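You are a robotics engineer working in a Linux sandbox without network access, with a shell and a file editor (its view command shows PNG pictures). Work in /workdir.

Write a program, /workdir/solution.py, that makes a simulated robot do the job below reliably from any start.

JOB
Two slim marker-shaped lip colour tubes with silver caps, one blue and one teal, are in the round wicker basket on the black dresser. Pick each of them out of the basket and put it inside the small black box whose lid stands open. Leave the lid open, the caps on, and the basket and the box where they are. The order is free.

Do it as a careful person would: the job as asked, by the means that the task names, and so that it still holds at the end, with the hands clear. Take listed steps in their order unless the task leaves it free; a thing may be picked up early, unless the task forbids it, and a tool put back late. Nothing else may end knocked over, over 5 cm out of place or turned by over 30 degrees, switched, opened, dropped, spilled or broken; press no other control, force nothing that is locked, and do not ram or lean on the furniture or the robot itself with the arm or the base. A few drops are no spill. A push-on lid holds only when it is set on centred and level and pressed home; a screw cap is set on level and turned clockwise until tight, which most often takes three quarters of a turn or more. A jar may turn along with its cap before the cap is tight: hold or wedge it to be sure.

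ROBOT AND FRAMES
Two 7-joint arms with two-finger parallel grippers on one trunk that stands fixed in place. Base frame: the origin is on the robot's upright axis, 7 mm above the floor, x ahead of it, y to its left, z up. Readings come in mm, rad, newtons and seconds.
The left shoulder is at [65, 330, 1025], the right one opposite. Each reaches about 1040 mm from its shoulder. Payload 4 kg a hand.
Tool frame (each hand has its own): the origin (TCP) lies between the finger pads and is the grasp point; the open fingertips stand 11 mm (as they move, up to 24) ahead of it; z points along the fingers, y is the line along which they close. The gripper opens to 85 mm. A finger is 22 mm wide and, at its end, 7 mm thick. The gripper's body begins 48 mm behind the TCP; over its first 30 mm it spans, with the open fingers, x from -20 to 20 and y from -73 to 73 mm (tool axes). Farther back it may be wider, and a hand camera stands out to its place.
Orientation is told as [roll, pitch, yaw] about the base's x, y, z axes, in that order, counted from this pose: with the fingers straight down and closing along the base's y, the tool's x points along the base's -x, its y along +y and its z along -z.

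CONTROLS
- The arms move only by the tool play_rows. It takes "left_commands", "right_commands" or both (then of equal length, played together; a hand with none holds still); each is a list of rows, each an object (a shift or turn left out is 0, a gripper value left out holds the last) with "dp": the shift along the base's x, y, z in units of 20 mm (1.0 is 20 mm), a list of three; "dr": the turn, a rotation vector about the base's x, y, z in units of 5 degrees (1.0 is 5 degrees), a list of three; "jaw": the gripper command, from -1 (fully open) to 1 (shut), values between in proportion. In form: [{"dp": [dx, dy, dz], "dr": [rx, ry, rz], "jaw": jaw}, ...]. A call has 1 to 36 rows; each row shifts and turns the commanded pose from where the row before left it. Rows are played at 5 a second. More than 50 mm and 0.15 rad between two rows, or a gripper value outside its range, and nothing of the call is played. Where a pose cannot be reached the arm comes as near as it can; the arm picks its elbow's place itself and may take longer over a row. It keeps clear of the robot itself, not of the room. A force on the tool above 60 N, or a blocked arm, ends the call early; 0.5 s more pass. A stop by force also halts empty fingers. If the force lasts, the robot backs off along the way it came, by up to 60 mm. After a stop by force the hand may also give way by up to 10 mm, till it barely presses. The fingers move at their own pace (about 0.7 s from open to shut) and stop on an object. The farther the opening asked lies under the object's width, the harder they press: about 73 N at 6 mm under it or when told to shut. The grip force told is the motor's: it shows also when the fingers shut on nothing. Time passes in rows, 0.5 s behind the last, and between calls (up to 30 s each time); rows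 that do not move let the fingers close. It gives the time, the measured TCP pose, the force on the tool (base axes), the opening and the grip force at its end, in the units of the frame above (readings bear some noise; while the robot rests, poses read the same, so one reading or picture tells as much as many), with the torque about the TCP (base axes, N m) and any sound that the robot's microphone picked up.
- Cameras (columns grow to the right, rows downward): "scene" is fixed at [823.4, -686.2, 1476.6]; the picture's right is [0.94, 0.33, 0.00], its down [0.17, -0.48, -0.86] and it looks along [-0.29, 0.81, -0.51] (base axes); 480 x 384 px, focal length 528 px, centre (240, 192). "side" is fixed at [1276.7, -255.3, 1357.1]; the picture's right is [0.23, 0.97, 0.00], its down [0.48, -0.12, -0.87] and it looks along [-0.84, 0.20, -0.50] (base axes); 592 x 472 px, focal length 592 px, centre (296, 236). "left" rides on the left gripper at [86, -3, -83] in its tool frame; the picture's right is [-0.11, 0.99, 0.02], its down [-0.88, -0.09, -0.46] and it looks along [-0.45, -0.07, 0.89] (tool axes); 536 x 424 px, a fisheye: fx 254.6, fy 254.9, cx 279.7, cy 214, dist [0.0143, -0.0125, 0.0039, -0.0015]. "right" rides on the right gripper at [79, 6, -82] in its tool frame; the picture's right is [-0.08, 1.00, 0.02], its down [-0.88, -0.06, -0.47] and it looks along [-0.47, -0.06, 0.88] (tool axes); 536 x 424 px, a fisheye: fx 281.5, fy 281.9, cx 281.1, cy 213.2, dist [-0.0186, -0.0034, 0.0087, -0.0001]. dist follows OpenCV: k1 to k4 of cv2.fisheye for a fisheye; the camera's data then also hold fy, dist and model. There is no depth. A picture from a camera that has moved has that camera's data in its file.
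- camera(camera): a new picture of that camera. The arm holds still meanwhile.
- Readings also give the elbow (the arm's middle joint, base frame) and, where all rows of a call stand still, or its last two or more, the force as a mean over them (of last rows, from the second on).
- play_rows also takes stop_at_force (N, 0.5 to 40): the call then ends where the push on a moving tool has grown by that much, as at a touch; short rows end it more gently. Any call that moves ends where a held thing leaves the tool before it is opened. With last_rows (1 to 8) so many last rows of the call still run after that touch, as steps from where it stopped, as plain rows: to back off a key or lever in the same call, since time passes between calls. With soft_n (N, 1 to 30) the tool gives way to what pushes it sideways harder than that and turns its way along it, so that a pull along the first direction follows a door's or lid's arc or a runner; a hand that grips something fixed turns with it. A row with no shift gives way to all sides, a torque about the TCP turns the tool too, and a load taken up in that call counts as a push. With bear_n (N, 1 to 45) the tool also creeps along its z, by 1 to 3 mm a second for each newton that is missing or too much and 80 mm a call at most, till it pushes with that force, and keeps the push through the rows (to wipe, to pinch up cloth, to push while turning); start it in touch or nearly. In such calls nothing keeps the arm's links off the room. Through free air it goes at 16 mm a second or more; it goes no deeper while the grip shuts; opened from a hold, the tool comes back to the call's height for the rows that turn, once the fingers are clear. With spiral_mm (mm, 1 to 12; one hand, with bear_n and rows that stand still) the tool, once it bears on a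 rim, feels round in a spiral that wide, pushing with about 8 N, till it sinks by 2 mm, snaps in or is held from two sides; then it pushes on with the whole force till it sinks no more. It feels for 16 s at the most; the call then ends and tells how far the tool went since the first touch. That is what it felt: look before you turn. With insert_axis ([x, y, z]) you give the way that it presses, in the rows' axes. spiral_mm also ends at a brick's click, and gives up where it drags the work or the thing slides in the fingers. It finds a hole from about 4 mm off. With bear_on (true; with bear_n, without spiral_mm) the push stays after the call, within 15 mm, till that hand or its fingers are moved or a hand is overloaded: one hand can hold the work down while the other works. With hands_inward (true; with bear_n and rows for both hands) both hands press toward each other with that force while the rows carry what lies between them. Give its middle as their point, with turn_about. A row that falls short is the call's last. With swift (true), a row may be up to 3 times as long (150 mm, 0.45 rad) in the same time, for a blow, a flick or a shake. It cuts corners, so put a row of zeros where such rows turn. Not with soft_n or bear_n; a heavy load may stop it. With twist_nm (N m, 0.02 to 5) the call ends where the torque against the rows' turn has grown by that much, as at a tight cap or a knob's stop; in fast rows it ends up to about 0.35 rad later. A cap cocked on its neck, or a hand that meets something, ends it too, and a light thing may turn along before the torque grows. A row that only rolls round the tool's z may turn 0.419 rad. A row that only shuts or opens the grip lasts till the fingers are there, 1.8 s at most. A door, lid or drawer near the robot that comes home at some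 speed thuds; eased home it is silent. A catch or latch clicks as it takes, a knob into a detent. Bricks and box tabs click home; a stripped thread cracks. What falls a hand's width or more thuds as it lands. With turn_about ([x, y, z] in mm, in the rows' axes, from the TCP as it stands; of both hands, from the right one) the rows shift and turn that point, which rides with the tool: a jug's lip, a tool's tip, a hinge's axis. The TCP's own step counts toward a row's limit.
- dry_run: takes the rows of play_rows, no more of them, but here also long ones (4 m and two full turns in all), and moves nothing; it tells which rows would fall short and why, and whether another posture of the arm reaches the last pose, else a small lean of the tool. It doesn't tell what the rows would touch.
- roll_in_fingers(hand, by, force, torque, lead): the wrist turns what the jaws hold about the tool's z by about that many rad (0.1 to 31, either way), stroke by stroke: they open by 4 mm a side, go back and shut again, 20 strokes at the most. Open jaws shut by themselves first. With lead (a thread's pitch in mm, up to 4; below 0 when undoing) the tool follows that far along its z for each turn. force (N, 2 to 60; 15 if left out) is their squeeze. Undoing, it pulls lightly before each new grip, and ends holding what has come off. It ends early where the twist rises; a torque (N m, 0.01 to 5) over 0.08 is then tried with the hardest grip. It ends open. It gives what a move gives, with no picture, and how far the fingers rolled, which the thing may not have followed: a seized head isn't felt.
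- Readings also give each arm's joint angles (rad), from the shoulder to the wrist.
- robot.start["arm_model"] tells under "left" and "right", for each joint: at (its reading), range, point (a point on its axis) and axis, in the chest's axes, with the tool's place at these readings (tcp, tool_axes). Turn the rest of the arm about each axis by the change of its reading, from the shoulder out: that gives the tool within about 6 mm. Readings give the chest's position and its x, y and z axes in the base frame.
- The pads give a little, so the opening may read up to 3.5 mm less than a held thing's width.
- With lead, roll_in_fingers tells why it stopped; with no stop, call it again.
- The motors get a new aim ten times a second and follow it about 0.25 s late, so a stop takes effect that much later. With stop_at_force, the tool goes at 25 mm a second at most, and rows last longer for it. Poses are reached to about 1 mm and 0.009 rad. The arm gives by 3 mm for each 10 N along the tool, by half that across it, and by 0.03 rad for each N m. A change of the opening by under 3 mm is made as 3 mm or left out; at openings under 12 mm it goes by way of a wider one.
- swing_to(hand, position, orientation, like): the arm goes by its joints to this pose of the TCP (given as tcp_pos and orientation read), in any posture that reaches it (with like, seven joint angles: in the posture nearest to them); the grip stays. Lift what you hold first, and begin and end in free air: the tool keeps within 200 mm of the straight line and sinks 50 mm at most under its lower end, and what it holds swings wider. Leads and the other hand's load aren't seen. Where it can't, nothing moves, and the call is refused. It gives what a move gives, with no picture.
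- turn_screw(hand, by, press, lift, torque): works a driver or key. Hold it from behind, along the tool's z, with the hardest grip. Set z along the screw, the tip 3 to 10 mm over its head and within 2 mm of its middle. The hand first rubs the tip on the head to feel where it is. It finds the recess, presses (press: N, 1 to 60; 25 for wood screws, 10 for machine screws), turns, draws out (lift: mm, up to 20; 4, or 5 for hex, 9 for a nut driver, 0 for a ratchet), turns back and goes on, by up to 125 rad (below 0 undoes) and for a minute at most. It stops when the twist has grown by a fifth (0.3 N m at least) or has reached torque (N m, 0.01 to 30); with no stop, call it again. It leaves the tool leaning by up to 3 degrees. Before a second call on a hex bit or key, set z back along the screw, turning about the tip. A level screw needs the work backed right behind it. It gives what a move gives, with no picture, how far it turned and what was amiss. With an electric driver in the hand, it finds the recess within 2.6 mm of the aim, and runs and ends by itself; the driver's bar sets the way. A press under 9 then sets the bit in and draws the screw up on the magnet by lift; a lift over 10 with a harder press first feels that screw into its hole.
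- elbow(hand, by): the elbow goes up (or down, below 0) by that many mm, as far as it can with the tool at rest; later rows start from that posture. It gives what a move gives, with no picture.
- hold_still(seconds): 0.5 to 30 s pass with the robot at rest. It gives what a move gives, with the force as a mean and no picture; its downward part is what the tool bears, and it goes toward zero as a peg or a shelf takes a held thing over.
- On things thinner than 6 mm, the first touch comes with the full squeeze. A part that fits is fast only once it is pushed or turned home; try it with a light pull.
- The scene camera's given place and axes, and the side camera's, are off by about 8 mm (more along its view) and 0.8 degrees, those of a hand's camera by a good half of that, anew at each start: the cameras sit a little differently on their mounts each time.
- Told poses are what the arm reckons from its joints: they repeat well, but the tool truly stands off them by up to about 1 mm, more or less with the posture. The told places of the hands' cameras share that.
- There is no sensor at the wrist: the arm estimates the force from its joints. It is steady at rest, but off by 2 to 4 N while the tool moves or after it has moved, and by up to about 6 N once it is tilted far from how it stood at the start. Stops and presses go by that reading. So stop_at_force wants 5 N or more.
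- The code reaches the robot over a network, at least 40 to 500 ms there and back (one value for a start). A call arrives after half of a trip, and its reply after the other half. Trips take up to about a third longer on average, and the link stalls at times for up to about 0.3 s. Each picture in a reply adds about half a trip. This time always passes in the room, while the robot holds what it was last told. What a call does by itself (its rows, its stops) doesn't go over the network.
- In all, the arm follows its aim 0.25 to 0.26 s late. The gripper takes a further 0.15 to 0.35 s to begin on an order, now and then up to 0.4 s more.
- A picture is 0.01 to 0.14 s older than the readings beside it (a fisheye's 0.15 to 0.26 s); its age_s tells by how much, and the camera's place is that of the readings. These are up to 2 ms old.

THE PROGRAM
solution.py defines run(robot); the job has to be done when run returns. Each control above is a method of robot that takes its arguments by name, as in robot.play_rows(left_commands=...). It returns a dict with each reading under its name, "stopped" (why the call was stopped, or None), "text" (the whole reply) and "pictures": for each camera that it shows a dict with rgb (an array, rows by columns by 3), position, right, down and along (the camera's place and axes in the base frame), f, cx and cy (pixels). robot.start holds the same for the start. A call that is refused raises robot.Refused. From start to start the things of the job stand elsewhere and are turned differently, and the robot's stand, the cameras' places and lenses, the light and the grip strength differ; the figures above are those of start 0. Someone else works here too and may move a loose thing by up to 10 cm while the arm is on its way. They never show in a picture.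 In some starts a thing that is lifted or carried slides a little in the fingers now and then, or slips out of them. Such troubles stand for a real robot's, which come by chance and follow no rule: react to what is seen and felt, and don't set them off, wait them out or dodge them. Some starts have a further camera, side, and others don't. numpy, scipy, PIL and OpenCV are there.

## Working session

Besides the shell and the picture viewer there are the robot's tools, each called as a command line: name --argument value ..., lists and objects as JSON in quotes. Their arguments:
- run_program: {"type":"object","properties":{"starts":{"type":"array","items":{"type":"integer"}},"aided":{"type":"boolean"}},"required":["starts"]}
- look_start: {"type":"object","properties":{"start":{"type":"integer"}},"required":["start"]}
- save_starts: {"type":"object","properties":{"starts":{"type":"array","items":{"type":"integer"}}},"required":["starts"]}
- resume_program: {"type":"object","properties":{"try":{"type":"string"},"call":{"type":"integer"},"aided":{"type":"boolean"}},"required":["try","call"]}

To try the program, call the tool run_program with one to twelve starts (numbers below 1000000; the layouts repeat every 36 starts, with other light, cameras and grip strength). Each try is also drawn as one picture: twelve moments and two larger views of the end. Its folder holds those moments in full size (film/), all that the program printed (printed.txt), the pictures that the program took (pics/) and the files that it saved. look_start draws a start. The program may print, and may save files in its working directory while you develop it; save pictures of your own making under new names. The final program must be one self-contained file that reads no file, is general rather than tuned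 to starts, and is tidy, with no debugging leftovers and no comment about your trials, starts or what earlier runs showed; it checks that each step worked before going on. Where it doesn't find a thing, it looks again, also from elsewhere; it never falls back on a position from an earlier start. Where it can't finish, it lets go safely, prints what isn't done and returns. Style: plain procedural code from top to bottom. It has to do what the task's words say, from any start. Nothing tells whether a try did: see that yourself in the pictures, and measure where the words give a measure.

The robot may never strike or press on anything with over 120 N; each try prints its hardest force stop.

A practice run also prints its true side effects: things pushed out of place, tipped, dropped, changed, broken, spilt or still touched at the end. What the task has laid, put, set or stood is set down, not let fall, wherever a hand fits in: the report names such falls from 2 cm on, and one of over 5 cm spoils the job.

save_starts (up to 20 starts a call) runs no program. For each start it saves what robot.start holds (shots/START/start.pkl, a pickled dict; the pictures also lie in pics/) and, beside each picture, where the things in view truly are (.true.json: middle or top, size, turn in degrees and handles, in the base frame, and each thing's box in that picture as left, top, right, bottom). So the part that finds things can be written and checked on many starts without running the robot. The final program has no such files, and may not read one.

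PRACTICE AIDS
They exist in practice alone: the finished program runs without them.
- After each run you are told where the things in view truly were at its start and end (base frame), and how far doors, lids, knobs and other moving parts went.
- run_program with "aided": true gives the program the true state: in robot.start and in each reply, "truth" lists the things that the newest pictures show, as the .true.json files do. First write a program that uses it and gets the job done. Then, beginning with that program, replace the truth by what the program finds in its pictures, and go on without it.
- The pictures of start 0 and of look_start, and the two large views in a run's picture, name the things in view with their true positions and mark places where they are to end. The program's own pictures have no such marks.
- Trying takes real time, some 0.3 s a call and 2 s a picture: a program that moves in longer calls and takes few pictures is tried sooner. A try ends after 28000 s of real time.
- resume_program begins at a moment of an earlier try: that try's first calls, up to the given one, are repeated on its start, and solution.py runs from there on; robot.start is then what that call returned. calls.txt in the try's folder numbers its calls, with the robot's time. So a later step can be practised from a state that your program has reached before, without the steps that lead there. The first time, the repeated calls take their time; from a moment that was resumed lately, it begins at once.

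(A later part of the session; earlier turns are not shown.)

View /workdir/runs/014_start1041/film.png

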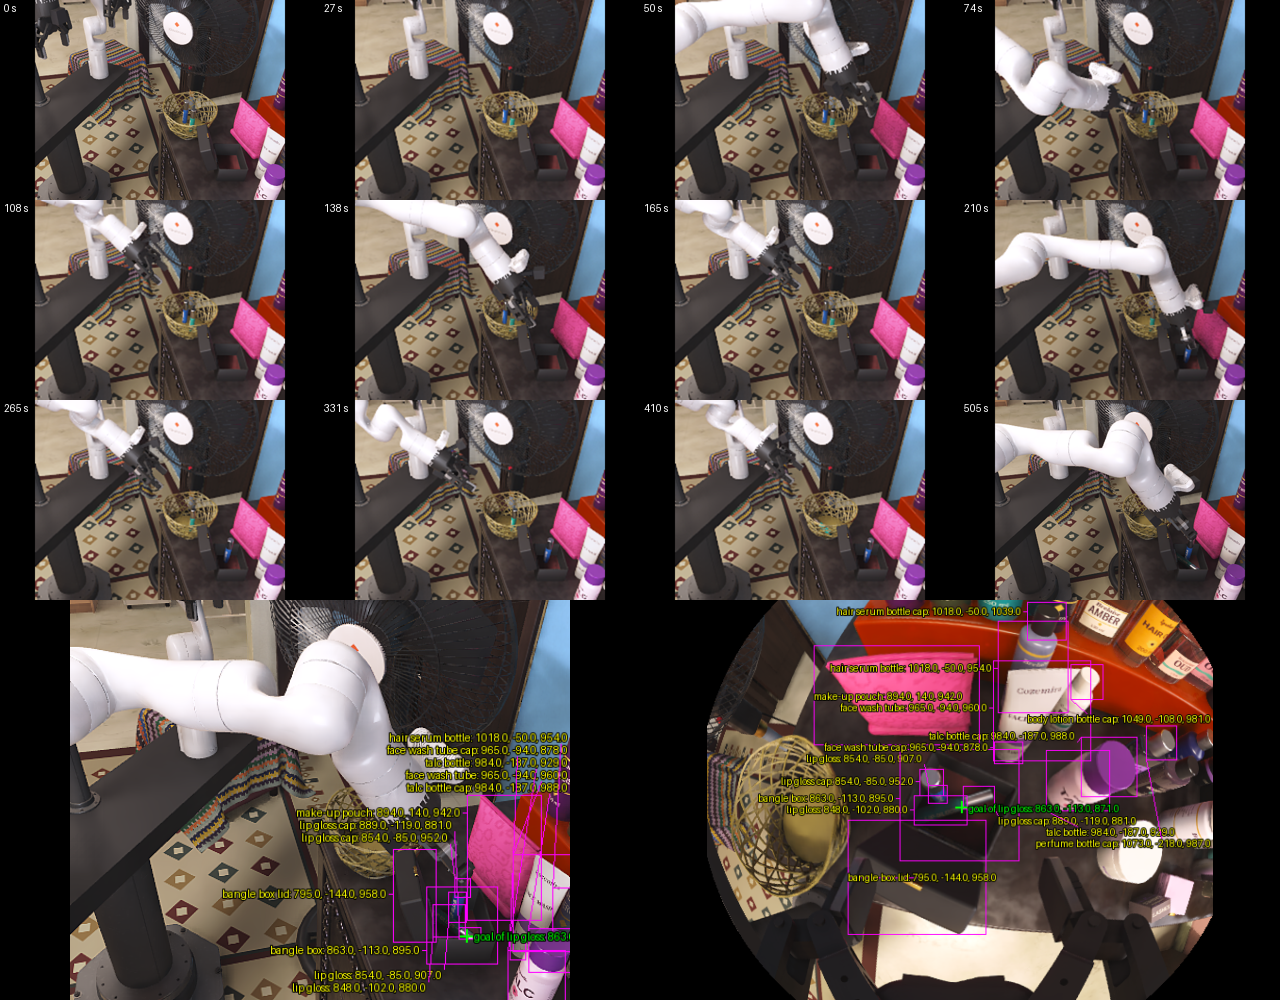

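run_program --starts '[1015,1016,1017,1018,1019,1020,1021,1022,1023,1024,1025,1026]' --aided false

```text
start 1015: the program ran to its end; ended at 227 s after 128 calls; force stops 0; side effects: none; picture: runs/019_start1015/film.png
truly, at the start (base frame, mm): lip gloss middle [640.0, 128.0, 911.0], turned -45.0 degrees; lip gloss middle [676.0, 92.0, 911.0], turned -45.0 degrees; pedestal fan head middle [506.0, 376.0, 1177.0], turned to 0.2 degrees (shut 0.0, open -22.0); pedestal fan blades middle [506.0, 382.0, 1178.0], turned to -0.0 degrees (shut 0.0, open 360.0); lip gloss cap middle [640.0, 128.0, 955.0], turned -45.0 degrees; pedestal fan neck middle [504.0, 512.0, 1060.0], turned to 0.0 degrees (shut 0.0, open -75.0); lip gloss cap middle [676.0, 92.0, 955.0], turned -45.0 degrees; wicker basket middle [658.0, 110.0, 918.0], turned -45.0 degrees; pedestal fan speed switch middle [478.0, 480.0, 890.0], slid to 0.0 (shut 0.0, open 60.0); pedestal fan swing knob middle [519.0, 536.0, 1283.0], slid to -0.0 (shut 0.0, open 12.0)
truly, at the end (base frame, mm): lip gloss middle [896.0, -92.0, 910.0], turned -58.0 degrees; bangle box top [872.0, -93.0, 874.0], turned 2.0 degrees; lip gloss middle [849.0, -94.0, 910.0], turned -42.0 degrees; lip gloss cap middle [849.0, -94.0, 954.0], turned -42.0 degrees; lip gloss cap middle [896.0, -92.0, 954.0], turned -58.0 degrees; bangle box lid middle [869.0, -18.0, 961.0], turned to 110.0 degrees (shut 0.0, open 110.0); talc bottle cap middle [966.0, -34.0, 991.0], turned -52.0 degrees; bangle box middle [872.0, -93.0, 897.0], turned 2.0 degrees; cold cream jar lid middle [991.0, -157.0, 923.0], turned -40.0 degrees; talc bottle middle [966.0, -34.0, 931.0], turned -52.0 degrees; face wash tube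 middle [926.0, 31.0, 963.0], turned 3.0 degrees; cold cream jar middle [991.0, -157.0, 898.0], turned -40.0 degrees; perfume bottle cap middle [1058.0, -55.0, 990.0], turned -44.0 degrees; lashes box middle [981.0, -260.0, 900.0], turned -27.0 degrees; hair serum bottle cap middle [908.0, 116.0, 1042.0], turned -83.0 degrees; perfume bottle cap middle [1086.0, -103.0, 986.0], turned -42.0 degrees
truly, parts that move: pedestal fan head turns from 0 (shut) to -22 (open) degrees: 0.2 at the start, 0.2 to 0.2 on the way, 0.2 at the end; pedestal fan blades turns from 0 (shut) to 360 (open) degrees: -0 at the start, -0 to -0 on the way, -0 at the end; pedestal fan neck turns from 0 (shut) to -75 (open) degrees: 0 at the start, 0 to 0 on the way, 0 at the end; pedestal fan speed switch slides from 0 (shut) to 60 (open) mm: 0 at the start, 0 to 0 on the way, 0 at the end; pedestal fan swing knob slides from 0 (shut) to 12 (open) mm: -0 at the start, -0 to -0 on the way, -0 at the end; bangle box lid turns from 0 (shut) to 110 (open) degrees: 110 at the start, 110 to 110 on the way, 110 at the end; body mist pump slides from 0 (shut) to 5 (open) mm: -0 at the start, -0 to -0 on the way, -0 at the end
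Done: both tubes are inside the box.

start 1016: the program ran to its end; ended at 281 s after 138 calls; force stops 0; side effects: none; picture: runs/019_start1016/film.png
truly, at the start (base frame, mm): lip gloss middle [544.0, -335.0, 901.0], turned -83.0 degrees; bangle box top [523.0, -555.0, 864.0], turned -32.0 degrees; lip gloss middle [550.0, -385.0, 901.0], turned -83.0 degrees; pedestal fan head middle [599.0, -64.0, 1167.0], turned to 0.2 degrees (shut 0.0, open -22.0); pedestal fan blades middle [604.0, -60.0, 1168.0], turned to -0.0 degrees (shut 0.0, open 360.0); pedestal fan swing knob middle [719.0, 43.0, 1274.0], slid to -0.0 (shut 0.0, open 12.0); lip gloss cap middle [544.0, -335.0, 946.0], turned -83.0 degrees; pedestal fan neck middle [692.0, 36.0, 1050.0], turned to 0.0 degrees (shut 0.0, open -75.0); lip gloss cap middle [550.0, -385.0, 946.0], turned -83.0 degrees; wicker basket middle [547.0, -359.0, 908.0], turned -83.0 degrees; bangle box lid middle [563.0, -492.0, 951.0], turned to 109.7 degrees (shut 0.0, open 110.0)
truly, at the end (base frame, mm): lip gloss middle [542.0, -568.0, 900.0], turned 178.0 degrees; bangle box top [523.0, -555.0, 864.0], turned -32.0 degrees; lip gloss middle [503.0, -543.0, 900.0], turned -80.0 degrees; lip gloss cap middle [503.0, -543.0, 945.0], turned -80.0 degrees; lip gloss cap middle [542.0, -568.0, 945.0], turned 178.0 degrees; bangle box lid middle [563.0, -492.0, 951.0], turned to 109.8 degrees (shut 0.0, open 110.0); bangle box middle [523.0, -555.0, 888.0], turned -32.0 degrees; face wash tube middle [632.0, -606.0, 953.0], turned -32.0 degrees; talc bottle cap middle [646.0, -678.0, 981.0], turned -96.0 degrees; face wash tube cap middle [632.0, -606.0, 870.0], turned -32.0 degrees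; talc bottle middle [646.0, -678.0, 921.0], turned -96.0 degrees; wicker basket middle [547.0, -359.0, 908.0], turned -83.0 degrees; cold cream jar lid middle [579.0, -785.0, 913.0], turned -83.0 degrees; hair serum bottle cap middle [754.0, -588.0, 1032.0], turned -124.0 degrees; cold cream jar middle [579.0, -785.0, 888.0], turned -83.0 degrees; body lotion bottle cap middle [745.0, -654.0, 974.0], turned -92.0 degrees
truly, parts that move: pedestal fan head turns from 0 (shut) to -22 (open) degrees: 0.2 at the start, 0.2 to 0.2 on the way, 0.2 at the end; pedestal fan blades turns from 0 (shut) to 360 (open) degrees: -0 at the start, -0 to -0 on the way, -0 at the end; pedestal fan swing knob slides from 0 (shut) to 12 (open) mm: -0 at the start, -0 to -0 on the way, -0 at the end; pedestal fan neck turns from 0 (shut) to -75 (open) degrees: 0 at the start, 0 to 0 on the way, 0 at the end; bangle box lid turns from 0 (shut) to 110 (open) degrees: 109.7 at the start, 109.7 to 109.8 on the way, 109.8 at the end; body mist pump slides from 0 (shut) to 5 (open) mm: -0 at the start, -0 to -0 on the way, -0 at the end
Done: both tubes are inside the box.

start 1017: the program ran to its end; ended at 246 s after 129 calls; force stops 0; side effects: none; picture: runs/019_start1017/film.png
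truly, at the start (base frame, mm): lip gloss middle [654.0, 106.0, 912.0], turned -51.0 degrees; bangle box top [797.0, -54.0, 875.0], turned -29.0 degrees; lip gloss middle [685.0, 67.0, 912.0], turned -51.0 degrees; pedestal fan head middle [552.0, 340.0, 1178.0], turned to 0.2 degrees (shut 0.0, open -22.0); pedestal fan blades middle [553.0, 346.0, 1179.0], turned to -0.0 degrees (shut 0.0, open 360.0); pedestal fan neck middle [561.0, 476.0, 1060.0], turned to 0.0 degrees (shut 0.0, open -75.0); lip gloss cap middle [654.0, 106.0, 956.0], turned -51.0 degrees; lip gloss cap middle [685.0, 67.0, 956.0], turned -51.0 degrees
truly, at the end (base frame, mm): lip gloss middle [820.0, -66.0, 911.0], turned -61.0 degrees; bangle box top [797.0, -54.0, 875.0], turned -29.0 degrees; lip gloss middle [769.0, -58.0, 911.0], turned -49.0 degrees; lip gloss cap middle [769.0, -58.0, 955.0], turned -49.0 degrees; lip gloss cap middle [820.0, -66.0, 955.0], turned -61.0 degrees; bangle box lid middle [832.0, 10.0, 964.0], turned to 106.8 degrees (shut 0.0, open 110.0); bangle box middle [797.0, -54.0, 898.0], turned -29.0 degrees; face wash tube middle [928.0, -36.0, 964.0], turned 0.0 degrees; talc bottle cap middle [975.0, -108.0, 992.0], turned -56.0 degrees; talc bottle middle [975.0, -108.0, 932.0], turned -56.0 degrees; face wash tube cap middle [928.0, -36.0, 881.0], turned 0.0 degrees; wicker basket middle [670.0, 86.0, 919.0], turned -51.0 degrees; hair serum bottle cap middle [1001.0, 41.0, 1043.0], turned -65.0 degrees; body lotion bottle cap middle [1037.0, -26.0, 984.0], turned -53.0 degrees; cold cream jar lid middle [990.0, -233.0, 924.0], turned -44.0 degrees; hair serum bottle middle [1001.0, 41.0, 957.0], turned -65.0 degrees
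truly, parts that move: pedestal fan head turns from 0 (shut) to -22 (open) degrees: 0.2 at the start, 0.2 to 0.2 on the way, 0.2 at the end; pedestal fan blades turns from 0 (shut) to 360 (open) degrees: -0 at the start, -0 to -0 on the way, -0 at the end; pedestal fan neck turns from 0 (shut) to -75 (open) degrees: 0 at the start, 0 to 0 on the way, 0 at the end; bangle box lid turns from 0 (shut) to 110 (open) degrees: 106.7 at the start, 106.7 to 106.8 on the way, 106.8 at the end; body mist pump slides from 0 (shut) to 5 (open) mm: -0 at the start, -0 to -0 on the way, -0 at the end; pedestal fan speed switch slides from 0 (shut) to 60 (open) mm: 0 at the start, 0 to 0 on the way, 0 at the end
Done: both tubes are inside the box.

start 1018: the program ran to its end; ended at 233 s after 130 calls; force stops 0; side effects: none; picture: runs/019_start1018/film.png
truly, at the start (base frame, mm): lip gloss middle [676.0, 67.0, 903.0], turned -38.0 degrees; bangle box top [799.0, -114.0, 866.0], turned -79.0 degrees; lip gloss middle [715.0, 36.0, 903.0], turned -38.0 degrees; pedestal fan head middle [538.0, 296.0, 1169.0], turned to 0.2 degrees (shut 0.0, open -22.0); pedestal fan blades middle [539.0, 302.0, 1171.0], turned to -0.0 degrees (shut 0.0, open 360.0); pedestal fan neck middle [541.0, 432.0, 1052.0], turned to 0.0 degrees (shut 0.0, open -75.0); pedestal fan swing knob middle [557.0, 456.0, 1276.0], slid to -0.0 (shut 0.0, open 12.0); lip gloss cap middle [676.0, 67.0, 948.0], turned -38.0 degrees; lip gloss cap middle [715.0, 36.0, 948.0], turned -38.0 degrees; pedestal fan speed switch middle [514.0, 401.0, 883.0], slid to 0.0 (shut 0.0, open 60.0)
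truly, at the end (base frame, mm): lip gloss middle [821.0, -135.0, 902.0], turned -54.0 degrees; bangle box top [799.0, -114.0, 866.0], turned -79.0 degrees; lip gloss middle [780.0, -94.0, 902.0], turned -16.0 degrees; lip gloss cap middle [821.0, -135.0, 947.0], turned -54.0 degrees; lip gloss cap middle [780.0, -94.0, 947.0], turned -16.0 degrees; bangle box lid middle [871.0, -100.0, 956.0], turned to 106.5 degrees (shut 0.0, open 110.0); bangle box middle [799.0, -114.0, 890.0], turned -79.0 degrees; talc bottle cap middle [984.0, -130.0, 983.0], turned -54.0 degrees; make-up pouch middle [877.0, 33.0, 938.0]; face wash tube middle [965.0, -37.0, 955.0], turned -39.0 degrees; talc bottle middle [984.0, -130.0, 924.0], turned -54.0 degrees; wicker basket middle [695.0, 51.0, 910.0], turned -38.0 degrees; hair serum bottle cap middle [1003.0, 13.0, 1034.0], turned -65.0 degrees; cold cream jar lid middle [1005.0, -253.0, 915.0], turned -42.0 degrees; cold cream jar middle [1005.0, -253.0, 890.0], turned -42.0 degrees; body lotion bottle cap middle [1041.0, -45.0, 976.0], turned -50.0 degrees
truly, parts that move: pedestal fan head turns from 0 (shut) to -22 (open) degrees: 0.2 at the start, 0.2 to 0.2 on the way, 0.2 at the end; pedestal fan blades turns from 0 (shut) to 360 (open) degrees: -0 at the start, -0 to -0 on the way, -0 at the end; pedestal fan neck turns from 0 (shut) to -75 (open) degrees: 0 at the start, 0 to 0 on the way, 0 at the end; pedestal fan swing knob slides from 0 (shut) to 12 (open) mm: -0 at the start, -0 to -0 on the way, -0 at the end; pedestal fan speed switch slides from 0 (shut) to 60 (open) mm: 0 at the start, 0 to 0 on the way, 0 at the end; bangle box lid turns from 0 (shut) to 110 (open) degrees: 106.4 at the start, 106.4 to 106.5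 on the way, 106.5 at the end; body mist pump slides from 0 (shut) to 5 (open) mm: -0 at the start, -0 to -0 on the way, -0 at the end
Done: both tubes are inside the box.

start 1019: the program ran to its end; ended at 259 s after 135 calls; force stops 0; side effects: none; picture: runs/019_start1019/film.png
truly, at the start (base frame, mm): lip gloss middle [633.0, 133.0, 917.0], turned -63.0 degrees; bangle box top [837.0, -61.0, 880.0], turned 20.0 degrees; lip gloss middle [656.0, 89.0, 917.0], turned -63.0 degrees; pedestal fan head middle [504.0, 366.0, 1183.0], turned to 0.2 degrees (shut 0.0, open -22.0); pedestal fan blades middle [504.0, 371.0, 1184.0], turned to -0.0 degrees (shut 0.0, open 360.0); lip gloss cap middle [633.0, 133.0, 961.0], turned -63.0 degrees; lip gloss cap middle [656.0, 89.0, 961.0], turned -63.0 degrees; wicker basket middle [644.0, 111.0, 924.0], turned -63.0 degrees; pedestal fan neck middle [502.0, 502.0, 1066.0], turned to 0.0 degrees (shut 0.0, open -75.0); pedestal fan speed switch middle [477.0, 470.0, 896.0], slid to 0.0 (shut 0.0, open 60.0); bangle box lid middle [812.0, 6.0, 970.0], turned to 105.4 degrees (shut 0.0, open 110.0)
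truly, at the end (base frame, mm): lip gloss middle [815.0, -70.0, 916.0], turned -98.0 degrees; bangle box top [837.0, -61.0, 880.0], turned 20.0 degrees; lip gloss middle [865.0, -68.0, 916.0], turned -117.0 degrees; lip gloss cap middle [815.0, -70.0, 960.0], turned -98.0 degrees; lip gloss cap middle [865.0, -68.0, 960.0], turned -117.0 degrees; bangle box lid middle [812.0, 6.0, 970.0], turned to 105.4 degrees (shut 0.0, open 110.0); talc bottle cap middle [962.0, -47.0, 997.0], turned -52.0 degrees; bangle box middle [837.0, -61.0, 903.0], turned 20.0 degrees; face wash tube middle [899.0, 42.0, 969.0], turned 18.0 degrees; talc bottle middle [962.0, -47.0, 937.0], turned -52.0 degrees; cold cream jar lid middle [987.0, -170.0, 929.0], turned -40.0 degrees; hair serum bottle cap middle [940.0, 106.0, 1048.0], turned -81.0 degrees; cold cream jar middle [987.0, -170.0, 904.0], turned -40.0 degrees; face wash tube cap middle [899.0, 42.0, 886.0], turned 18.0 degrees; perfume bottle cap middle [1054.0, -68.0, 996.0], turned -44.0 degrees; body lotion bottle cap middle [1017.0, 40.0, 989.0], turned -49.0 degrees
truly, parts that move: pedestal fan head turns from 0 (shut) to -22 (open) degrees: 0.2 at the start, 0.2 to 0.2 on the way, 0.2 at the end; pedestal fan blades turns from 0 (shut) to 360 (open) degrees: -0 at the start, -0 to -0 on the way, -0 at the end; pedestal fan neck turns from 0 (shut) to -75 (open) degrees: 0 at the start, 0 to 0 on the way, 0 at the end; pedestal fan speed switch slides from 0 (shut) to 60 (open) mm: 0 at the start, 0 to 0 on the way, 0 at the end; bangle box lid turns from 0 (shut) to 110 (open) degrees: 105.4 at the start, 105.4 to 105.4 on the way, 105.4 at the end; body mist pump slides from 0 (shut) to 5 (open) mm: -0 at the start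, -0 to -0 on the way, -0 at the end
Done: both tubes are inside the box.

start 1020: the program ran to its end; ended at 230 s after 128 calls; force stops 0; side effects: none; picture: runs/019_start1020/film.png
truly, at the start (base frame, mm): lip gloss middle [660.0, 26.0, 915.0], turned -31.0 degrees; bangle box top [815.0, -106.0, 878.0], turned -139.0 degrees; lip gloss middle [703.0, 0.0, 915.0], turned -31.0 degrees; pedestal fan head middle [567.0, 267.0, 1181.0], turned to 0.2 degrees (shut 0.0, open -22.0); pedestal fan blades middle [568.0, 273.0, 1182.0], turned to -0.0 degrees (shut 0.0, open 360.0); pedestal fan neck middle [577.0, 403.0, 1064.0], turned to 0.0 degrees (shut 0.0, open -75.0); lip gloss cap middle [660.0, 26.0, 960.0], turned -31.0 degrees; pedestal fan speed switch middle [549.0, 373.0, 894.0], slid to 0.0 (shut 0.0, open 60.0); lip gloss cap middle [703.0, 0.0, 960.0], turned -31.0 degrees; wicker basket middle [681.0, 13.0, 922.0], turned -31.0 degrees
truly, at the end (base frame, mm): lip gloss middle [833.0, -91.0, 914.0], turned -38.0 degrees; bangle box top [815.0, -106.0, 878.0], turned -139.0 degrees; lip gloss middle [798.0, -123.0, 914.0], turned -26.0 degrees; lip gloss cap middle [798.0, -123.0, 959.0], turned -26.0 degrees; bangle box lid middle [860.0, -157.0, 970.0], turned to 99.4 degrees (shut 0.0, open 110.0); lip gloss cap middle [833.0, -91.0, 959.0], turned -38.0 degrees; bangle box middle [815.0, -106.0, 902.0], turned -139.0 degrees; face wash tube middle [928.0, -97.0, 967.0], turned -44.0 degrees; talc bottle cap middle [990.0, -182.0, 995.0], turned -57.0 degrees; wicker basket middle [681.0, 13.0, 922.0], turned -31.0 degrees; face wash tube cap middle [928.0, -97.0, 884.0], turned -44.0 degrees; talc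 bottle middle [990.0, -182.0, 935.0], turned -57.0 degrees; hair serum bottle cap middle [999.0, -16.0, 1046.0], turned -38.0 degrees; make-up pouch middle [880.0, 56.0, 949.0]; hair serum bottle middle [999.0, -16.0, 961.0], turned -38.0 degrees; body lotion bottle cap middle [1052.0, -100.0, 988.0], turned -53.0 degrees
truly, parts that move: pedestal fan head turns from 0 (shut) to -22 (open) degrees: 0.2 at the start, 0.2 to 0.2 on the way, 0.2 at the end; pedestal fan blades turns from 0 (shut) to 360 (open) degrees: -0 at the start, -0 to -0 on the way, -0 at the end; pedestal fan neck turns from 0 (shut) to -75 (open) degrees: 0 at the start, 0 to 0 on the way, 0 at the end; pedestal fan speed switch slides from 0 (shut) to 60 (open) mm: 0 at the start, 0 to 0 on the way, 0 at the end; pedestal fan swing knob slides from 0 (shut) to 12 (open) mm: -0 at the start, -0 to -0 on the way, -0 at the end; bangle box lid turns from 0 (shut) to 110 (open) degrees: 99.3 at the start, 99.3 to 99.4 on the way, 99.4 at the end; body mist pump slides from 0 (shut) to 5 (open) mm: -0 at the start, -0 to -0 on the way, -0 at the end
Done: both tubes are inside the box.

start 1021: the program ran to its end; ended at 276 s after 134 calls; force stops 0; side effects: none; picture: runs/019_start1021/film.png
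truly, at the start (base frame, mm): lip gloss middle [655.0, 203.0, 911.0], turned -55.0 degrees; bangle box top [822.0, 48.0, 874.0], turned -5.0 degrees; lip gloss middle [684.0, 162.0, 911.0], turned -55.0 degrees; pedestal fan head middle [501.0, 435.0, 1177.0], turned to 0.2 degrees (shut 0.0, open -22.0); pedestal fan blades middle [501.0, 441.0, 1179.0], turned to -0.0 degrees (shut 0.0, open 360.0); lip gloss cap middle [655.0, 203.0, 956.0], turned -55.0 degrees; pedestal fan neck middle [490.0, 571.0, 1060.0], turned to 0.0 degrees (shut 0.0, open -75.0); lip gloss cap middle [684.0, 162.0, 956.0], turned -55.0 degrees; wicker basket middle [670.0, 183.0, 918.0], turned -55.0 degrees; pedestal fan speed switch middle [466.0, 537.0, 891.0], slid to 0.0 (shut 0.0, open 60.0)
truly, at the end (base frame, mm): 
truly, parts that move: pedestal fan head turns from 0 (shut) to -22 (open) degrees: 0.2 at the start, 0.2 to 0.2 on the way, 0.2 at the end; pedestal fan blades turns from 0 (shut) to 360 (open) degrees: -0 at the start, -0 to -0 on the way, -0 at the end; pedestal fan neck turns from 0 (shut) to -75 (open) degrees: 0 at the start, 0 to 0 on the way, 0 at the end; pedestal fan speed switch slides from 0 (shut) to 60 (open) mm: 0 at the start, 0 to 0 on the way, 0 at the end; bangle box lid turns from 0 (shut) to 110 (open) degrees: 110 at the start, 110 to 110 on the way, 110 at the end
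Done: both tubes are inside the box.

start 1022: the program ran to its end; ended at 238 s after 130 calls; force stops 0; side effects: none; picture: runs/019_start1022/film.png
truly, at the start (base frame, mm): lip gloss middle [682.0, 126.0, 917.0], turned -48.0 degrees; bangle box top [885.0, -6.0, 880.0], turned -137.0 degrees; lip gloss middle [716.0, 88.0, 917.0], turned -48.0 degrees; pedestal fan head middle [563.0, 349.0, 1183.0], turned to 0.2 degrees (shut 0.0, open -22.0); pedestal fan blades middle [564.0, 355.0, 1185.0], turned to -0.0 degrees (shut 0.0, open 360.0); pedestal fan neck middle [564.0, 485.0, 1066.0], turned to 0.0 degrees (shut 0.0, open -75.0); lip gloss cap middle [682.0, 126.0, 962.0], turned -48.0 degrees; lip gloss cap middle [716.0, 88.0, 962.0], turned -48.0 degrees
truly, at the end (base frame, mm): 
truly, parts that move: pedestal fan head turns from 0 (shut) to -22 (open) degrees: 0.2 at the start, 0.2 to 0.2 on the way, 0.2 at the end; pedestal fan blades turns from 0 (shut) to 360 (open) degrees: -0 at the start, -0 to -0 on the way, -0 at the end; pedestal fan neck turns from 0 (shut) to -75 (open) degrees: 0 at the start, 0 to 0 on the way, 0 at the end
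Done: both tubes are inside the box.

start 1023: the program ran to its end; ended at 230 s after 130 calls; force stops 0; side effects: none; picture: runs/019_start1023/film.png
truly, at the start (base frame, mm): lip gloss middle [673.0, 103.0, 901.0], turned -52.0 degrees; bangle box top [821.0, -47.0, 864.0], turned -61.0 degrees; lip gloss middle [704.0, 64.0, 901.0], turned -52.0 degrees; pedestal fan head middle [540.0, 352.0, 1167.0], turned to 0.2 degrees (shut 0.0, open -22.0); pedestal fan blades middle [541.0, 358.0, 1169.0], turned to -0.0 degrees (shut 0.0, open 360.0); lip gloss cap middle [673.0, 103.0, 946.0], turned -52.0 degrees; pedestal fan neck middle [542.0, 488.0, 1050.0], turned to 0.0 degrees (shut 0.0, open -75.0); lip gloss cap middle [704.0, 64.0, 946.0], turned -52.0 degrees; wicker basket middle [689.0, 83.0, 908.0], turned -52.0 degrees; pedestal fan speed switch middle [515.0, 456.0, 881.0], slid to 0.0 (shut 0.0, open 60.0)
truly, at the end (base frame, mm): 
truly, parts that move: pedestal fan head turns from 0 (shut) to -22 (open) degrees: 0.2 at the start, 0.2 to 0.2 on the way, 0.2 at the end; pedestal fan blades turns from 0 (shut) to 360 (open) degrees: -0 at the start, -0 to -0 on the way, -0 at the end; pedestal fan neck turns from 0 (shut) to -75 (open) degrees: 0 at the start, 0 to 0 on the way, 0 at the end; pedestal fan speed switch slides from 0 (shut) to 60 (open) mm: 0 at the start, 0 to 0 on the way, 0 at the end; bangle box lid turns from 0 (shut) to 110 (open) degrees: 102 at the start, 102 to 102 on the way, 102 at the end; body mist pump slides from 0 (shut) to 5 (open) mm: -0 at the start, -0 to -0 on the way, -0 at the end
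Done: both tubes are inside the box.

start 1024: the program ran to its end; ended at 328 s after 165 calls; force stops 0; side effects: none; picture: runs/019_start1024/film.png
truly, at the start (base frame, mm): 
truly, at the end (base frame, mm): 
Moving the teal tube failed: stopped in row 4 (right hand): the held thing left the tool; the commanded pose is now the measured one
Done: both tubes are inside the box.

start 1025: the program ran to its end; ended at 275 s after 130 calls; force stops 0; side effects: none; picture: runs/019_start1025/film.png
truly, at the start (base frame, mm): lip gloss middle [646.0, 132.0, 909.0], turned -38.0 degrees; lip gloss middle [685.0, 101.0, 909.0], turned -38.0 degrees; pedestal fan head middle [523.0, 367.0, 1175.0], turned to 0.2 degrees (shut 0.0, open -22.0); pedestal fan blades middle [524.0, 373.0, 1177.0], turned to -0.0 degrees (shut 0.0, open 360.0); lip gloss cap middle [646.0, 132.0, 954.0], turned -38.0 degrees; pedestal fan neck middle [520.0, 503.0, 1058.0], turned to 0.0 degrees (shut 0.0, open -75.0); lip gloss cap middle [685.0, 101.0, 954.0], turned -38.0 degrees; wicker basket middle [666.0, 116.0, 916.0], turned -38.0 degrees
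truly, at the end (base frame, mm): lip gloss middle [852.0, -5.0, 908.0], turned -39.0 degrees; bangle box top [835.0, -21.0, 872.0], turned -134.0 degrees; lip gloss middle [817.0, -41.0, 908.0], turned -33.0 degrees; lip gloss cap middle [817.0, -41.0, 953.0], turned -33.0 degrees; bangle box lid middle [888.0, -72.0, 961.0], turned to 107.3 degrees (shut 0.0, open 110.0); lip gloss cap middle [852.0, -5.0, 953.0], turned -39.0 degrees; bangle box middle [835.0, -21.0, 896.0], turned -134.0 degrees; talc bottle cap middle [987.0, -39.0, 989.0], turned -51.0 degrees; face wash tube middle [964.0, 52.0, 961.0], turned -37.0 degrees; talc bottle middle [987.0, -39.0, 930.0], turned -51.0 degrees; hair serum bottle cap middle [973.0, 117.0, 1040.0], turned -59.0 degrees; cold cream jar lid middle [1014.0, -162.0, 921.0], turned -39.0 degrees; body lotion bottle cap middle [1041.0, 48.0, 982.0], turned -48.0 degrees; face wash tube cap middle [964.0, 52.0, 879.0], turned -37.0 degrees; wicker basket middle [666.0, 116.0, 916.0], turned -38.0 degrees; hair serum bottle middle [973.0, 117.0, 955.0], turned -59.0 degrees
truly, parts that move: pedestal fan head turns from 0 (shut) to -22 (open) degrees: 0.2 at the start, 0.2 to 0.2 on the way, 0.2 at the end; pedestal fan blades turns from 0 (shut) to 360 (open) degrees: -0 at the start, -0 to -0 on the way, -0 at the end; pedestal fan neck turns from 0 (shut) to -75 (open) degrees: 0 at the start, 0 to 0 on the way, 0 at the end; pedestal fan swing knob slides from 0 (shut) to 12 (open) mm: -0 at the start, -0 to -0 on the way, -0 at the end; bangle box lid turns from 0 (shut) to 110 (open) degrees: 107.2 at the start, 107.2 to 107.3 on the way, 107.3 at the end; body mist pump slides from 0 (shut) to 5 (open) mm: -0 at the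 start, -0 to -0 on the way, -0 at the end; pedestal fan speed switch slides from 0 (shut) to 60 (open) mm: 0 at the start, 0 to 0 on the way, 0 at the end
Done: both tubes are inside the box.

start 1026: the program ran to its end; ended at 252 s after 129 calls; force stops 0; side effects: none; picture: runs/019_start1026/film.png
truly, at the start (base frame, mm): lip gloss middle [607.0, 194.0, 905.0], turned -42.0 degrees; bangle box top [870.0, -29.0, 868.0], turned -101.0 degrees; lip gloss middle [644.0, 161.0, 905.0], turned -42.0 degrees; pedestal fan head middle [477.0, 410.0, 1171.0], turned to 0.2 degrees (shut 0.0, open -22.0); pedestal fan blades middle [477.0, 416.0, 1172.0], turned to -0.0 degrees (shut 0.0, open 360.0); pedestal fan swing knob middle [476.0, 571.0, 1277.0], slid to -0.0 (shut 0.0, open 12.0); pedestal fan neck middle [464.0, 545.0, 1053.0], turned to 0.0 degrees (shut 0.0, open -75.0); lip gloss cap middle [607.0, 194.0, 949.0], turned -42.0 degrees
truly, at the end (base frame, mm): lip gloss middle [876.0, -7.0, 904.0], turned -57.0 degrees; bangle box top [870.0, -29.0, 868.0], turned -101.0 degrees; lip gloss middle [852.0, -51.0, 904.0], turned -33.0 degrees; lip gloss cap middle [852.0, -51.0, 948.0], turned -33.0 degrees; lip gloss cap middle [876.0, -7.0, 948.0], turned -57.0 degrees; bangle box lid middle [936.0, -43.0, 961.0], turned to 97.6 degrees (shut 0.0, open 110.0); bangle box middle [870.0, -29.0, 891.0], turned -101.0 degrees; talc bottle cap middle [970.0, 40.0, 985.0], turned -47.0 degrees; cold cream jar lid middle [1006.0, -81.0, 917.0], turned -35.0 degrees; talc bottle middle [970.0, 40.0, 925.0], turned -47.0 degrees; face wash tube middle [920.0, 114.0, 957.0], turned -43.0 degrees; cold cream jar middle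 [1006.0, -81.0, 892.0], turned -35.0 degrees; lashes box middle [1004.0, -183.0, 894.0], turned -22.0 degrees; perfume bottle cap middle [1064.0, 27.0, 984.0], turned -39.0 degrees; perfume bottle cap middle [1095.0, -18.0, 979.0], turned -38.0 degrees; face wash tube cap middle [920.0, 114.0, 874.0], turned -43.0 degrees
truly, parts that move: pedestal fan head turns from 0 (shut) to -22 (open) degrees: 0.2 at the start, 0.2 to 0.2 on the way, 0.2 at the end; pedestal fan blades turns from 0 (shut) to 360 (open) degrees: -0 at the start, -0 to -0 on the way, -0 at the end; pedestal fan swing knob slides from 0 (shut) to 12 (open) mm: -0 at the start, -0 to -0 on the way, -0 at the end; pedestal fan neck turns from 0 (shut) to -75 (open) degrees: 0 at the start, 0 to 0 on the way, 0 at the end; bangle box lid turns from 0 (shut) to 110 (open) degrees: 97.6 at the start, 97.6 to 97.6 on the way, 97.6 at the end; body mist pump slides from 0 (shut) to 5 (open) mm: -0 at the start, -0 to -0 on the way, -0 at the end; pedestal fan speed switch slides from 0 (shut) to 60 (open) mm: 0 at the start, 0 to 0 on the way, 0 at the end
Done: both tubes are inside the box.
```

```bash
cd /workdir && for s in 1021 1022 1023 1024; do ls runs/019_start$s runs/019_start$s/film | tr '\n' ' '; echo; done; python3 - <<'E'
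import glob,cv2,numpy as np
rows=[]
for s in (1021,1022,1023,1024):
    f=sorted(glob.glob(f'runs/019_start{s}/pics/*_right.png'))[-2:]
    ims=[]
    for x in f:
        im=cv2.imread(x); im=(255*(im/255.)**0.65).astype(np.uint8)
        im=cv2.resize(im[110:330,150:410],None,fx=1.55,fy=1.55,interpolation=cv2.INTER_CUBIC)
        cv2.putText(im,f'{s} {x[-13:-4]}',(5,18),0,0.55,(0,255,255),2); ims.append(im)
    rows.append(np.vstack(ims))
cv2.imwrite('pics/end019.png',np.hstack(rows))
E
```

```text
runs/019_start1021: calls.txt film film.png pics printed.txt solution.py  runs/019_start1021/film: 00_0s.png 01_27s.png 02_44s.png 03_55s.png 04_74s.png 05_93s.png 06_122s.png 07_150s.png 08_178s.png 09_200s.png 10_238s.png 11_276s.png 
runs/019_start1022: calls.txt film film.png pics printed.txt solution.py  runs/019_start1022/film: 00_0s.png 01_26s.png 02_36s.png 03_53s.png 04_70s.png 05_81s.png 06_112s.png 07_128s.png 08_153s.png 09_180s.png 10_201s.png 11_238s.png 
runs/019_start1023: calls.txt film film.png pics printed.txt solution.py  runs/019_start1023/film: 00_0s.png 01_21s.png 02_30s.png 03_49s.png 04_66s.png 05_85s.png 06_106s.png 07_128s.png 08_150s.png 09_180s.png 10_202s.png 11_230s.png 
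runs/019_start1024: calls.txt film film.png pics printed.txt solution.py  runs/019_start1024/film: 00_0s.png 01_19s.png 02_34s.png 03_56s.png 04_76s.png 05_108s.png 06_134s.png 07_160s.png 08_192s.png 09_239s.png 10_287s.png 11_328s.png 
```

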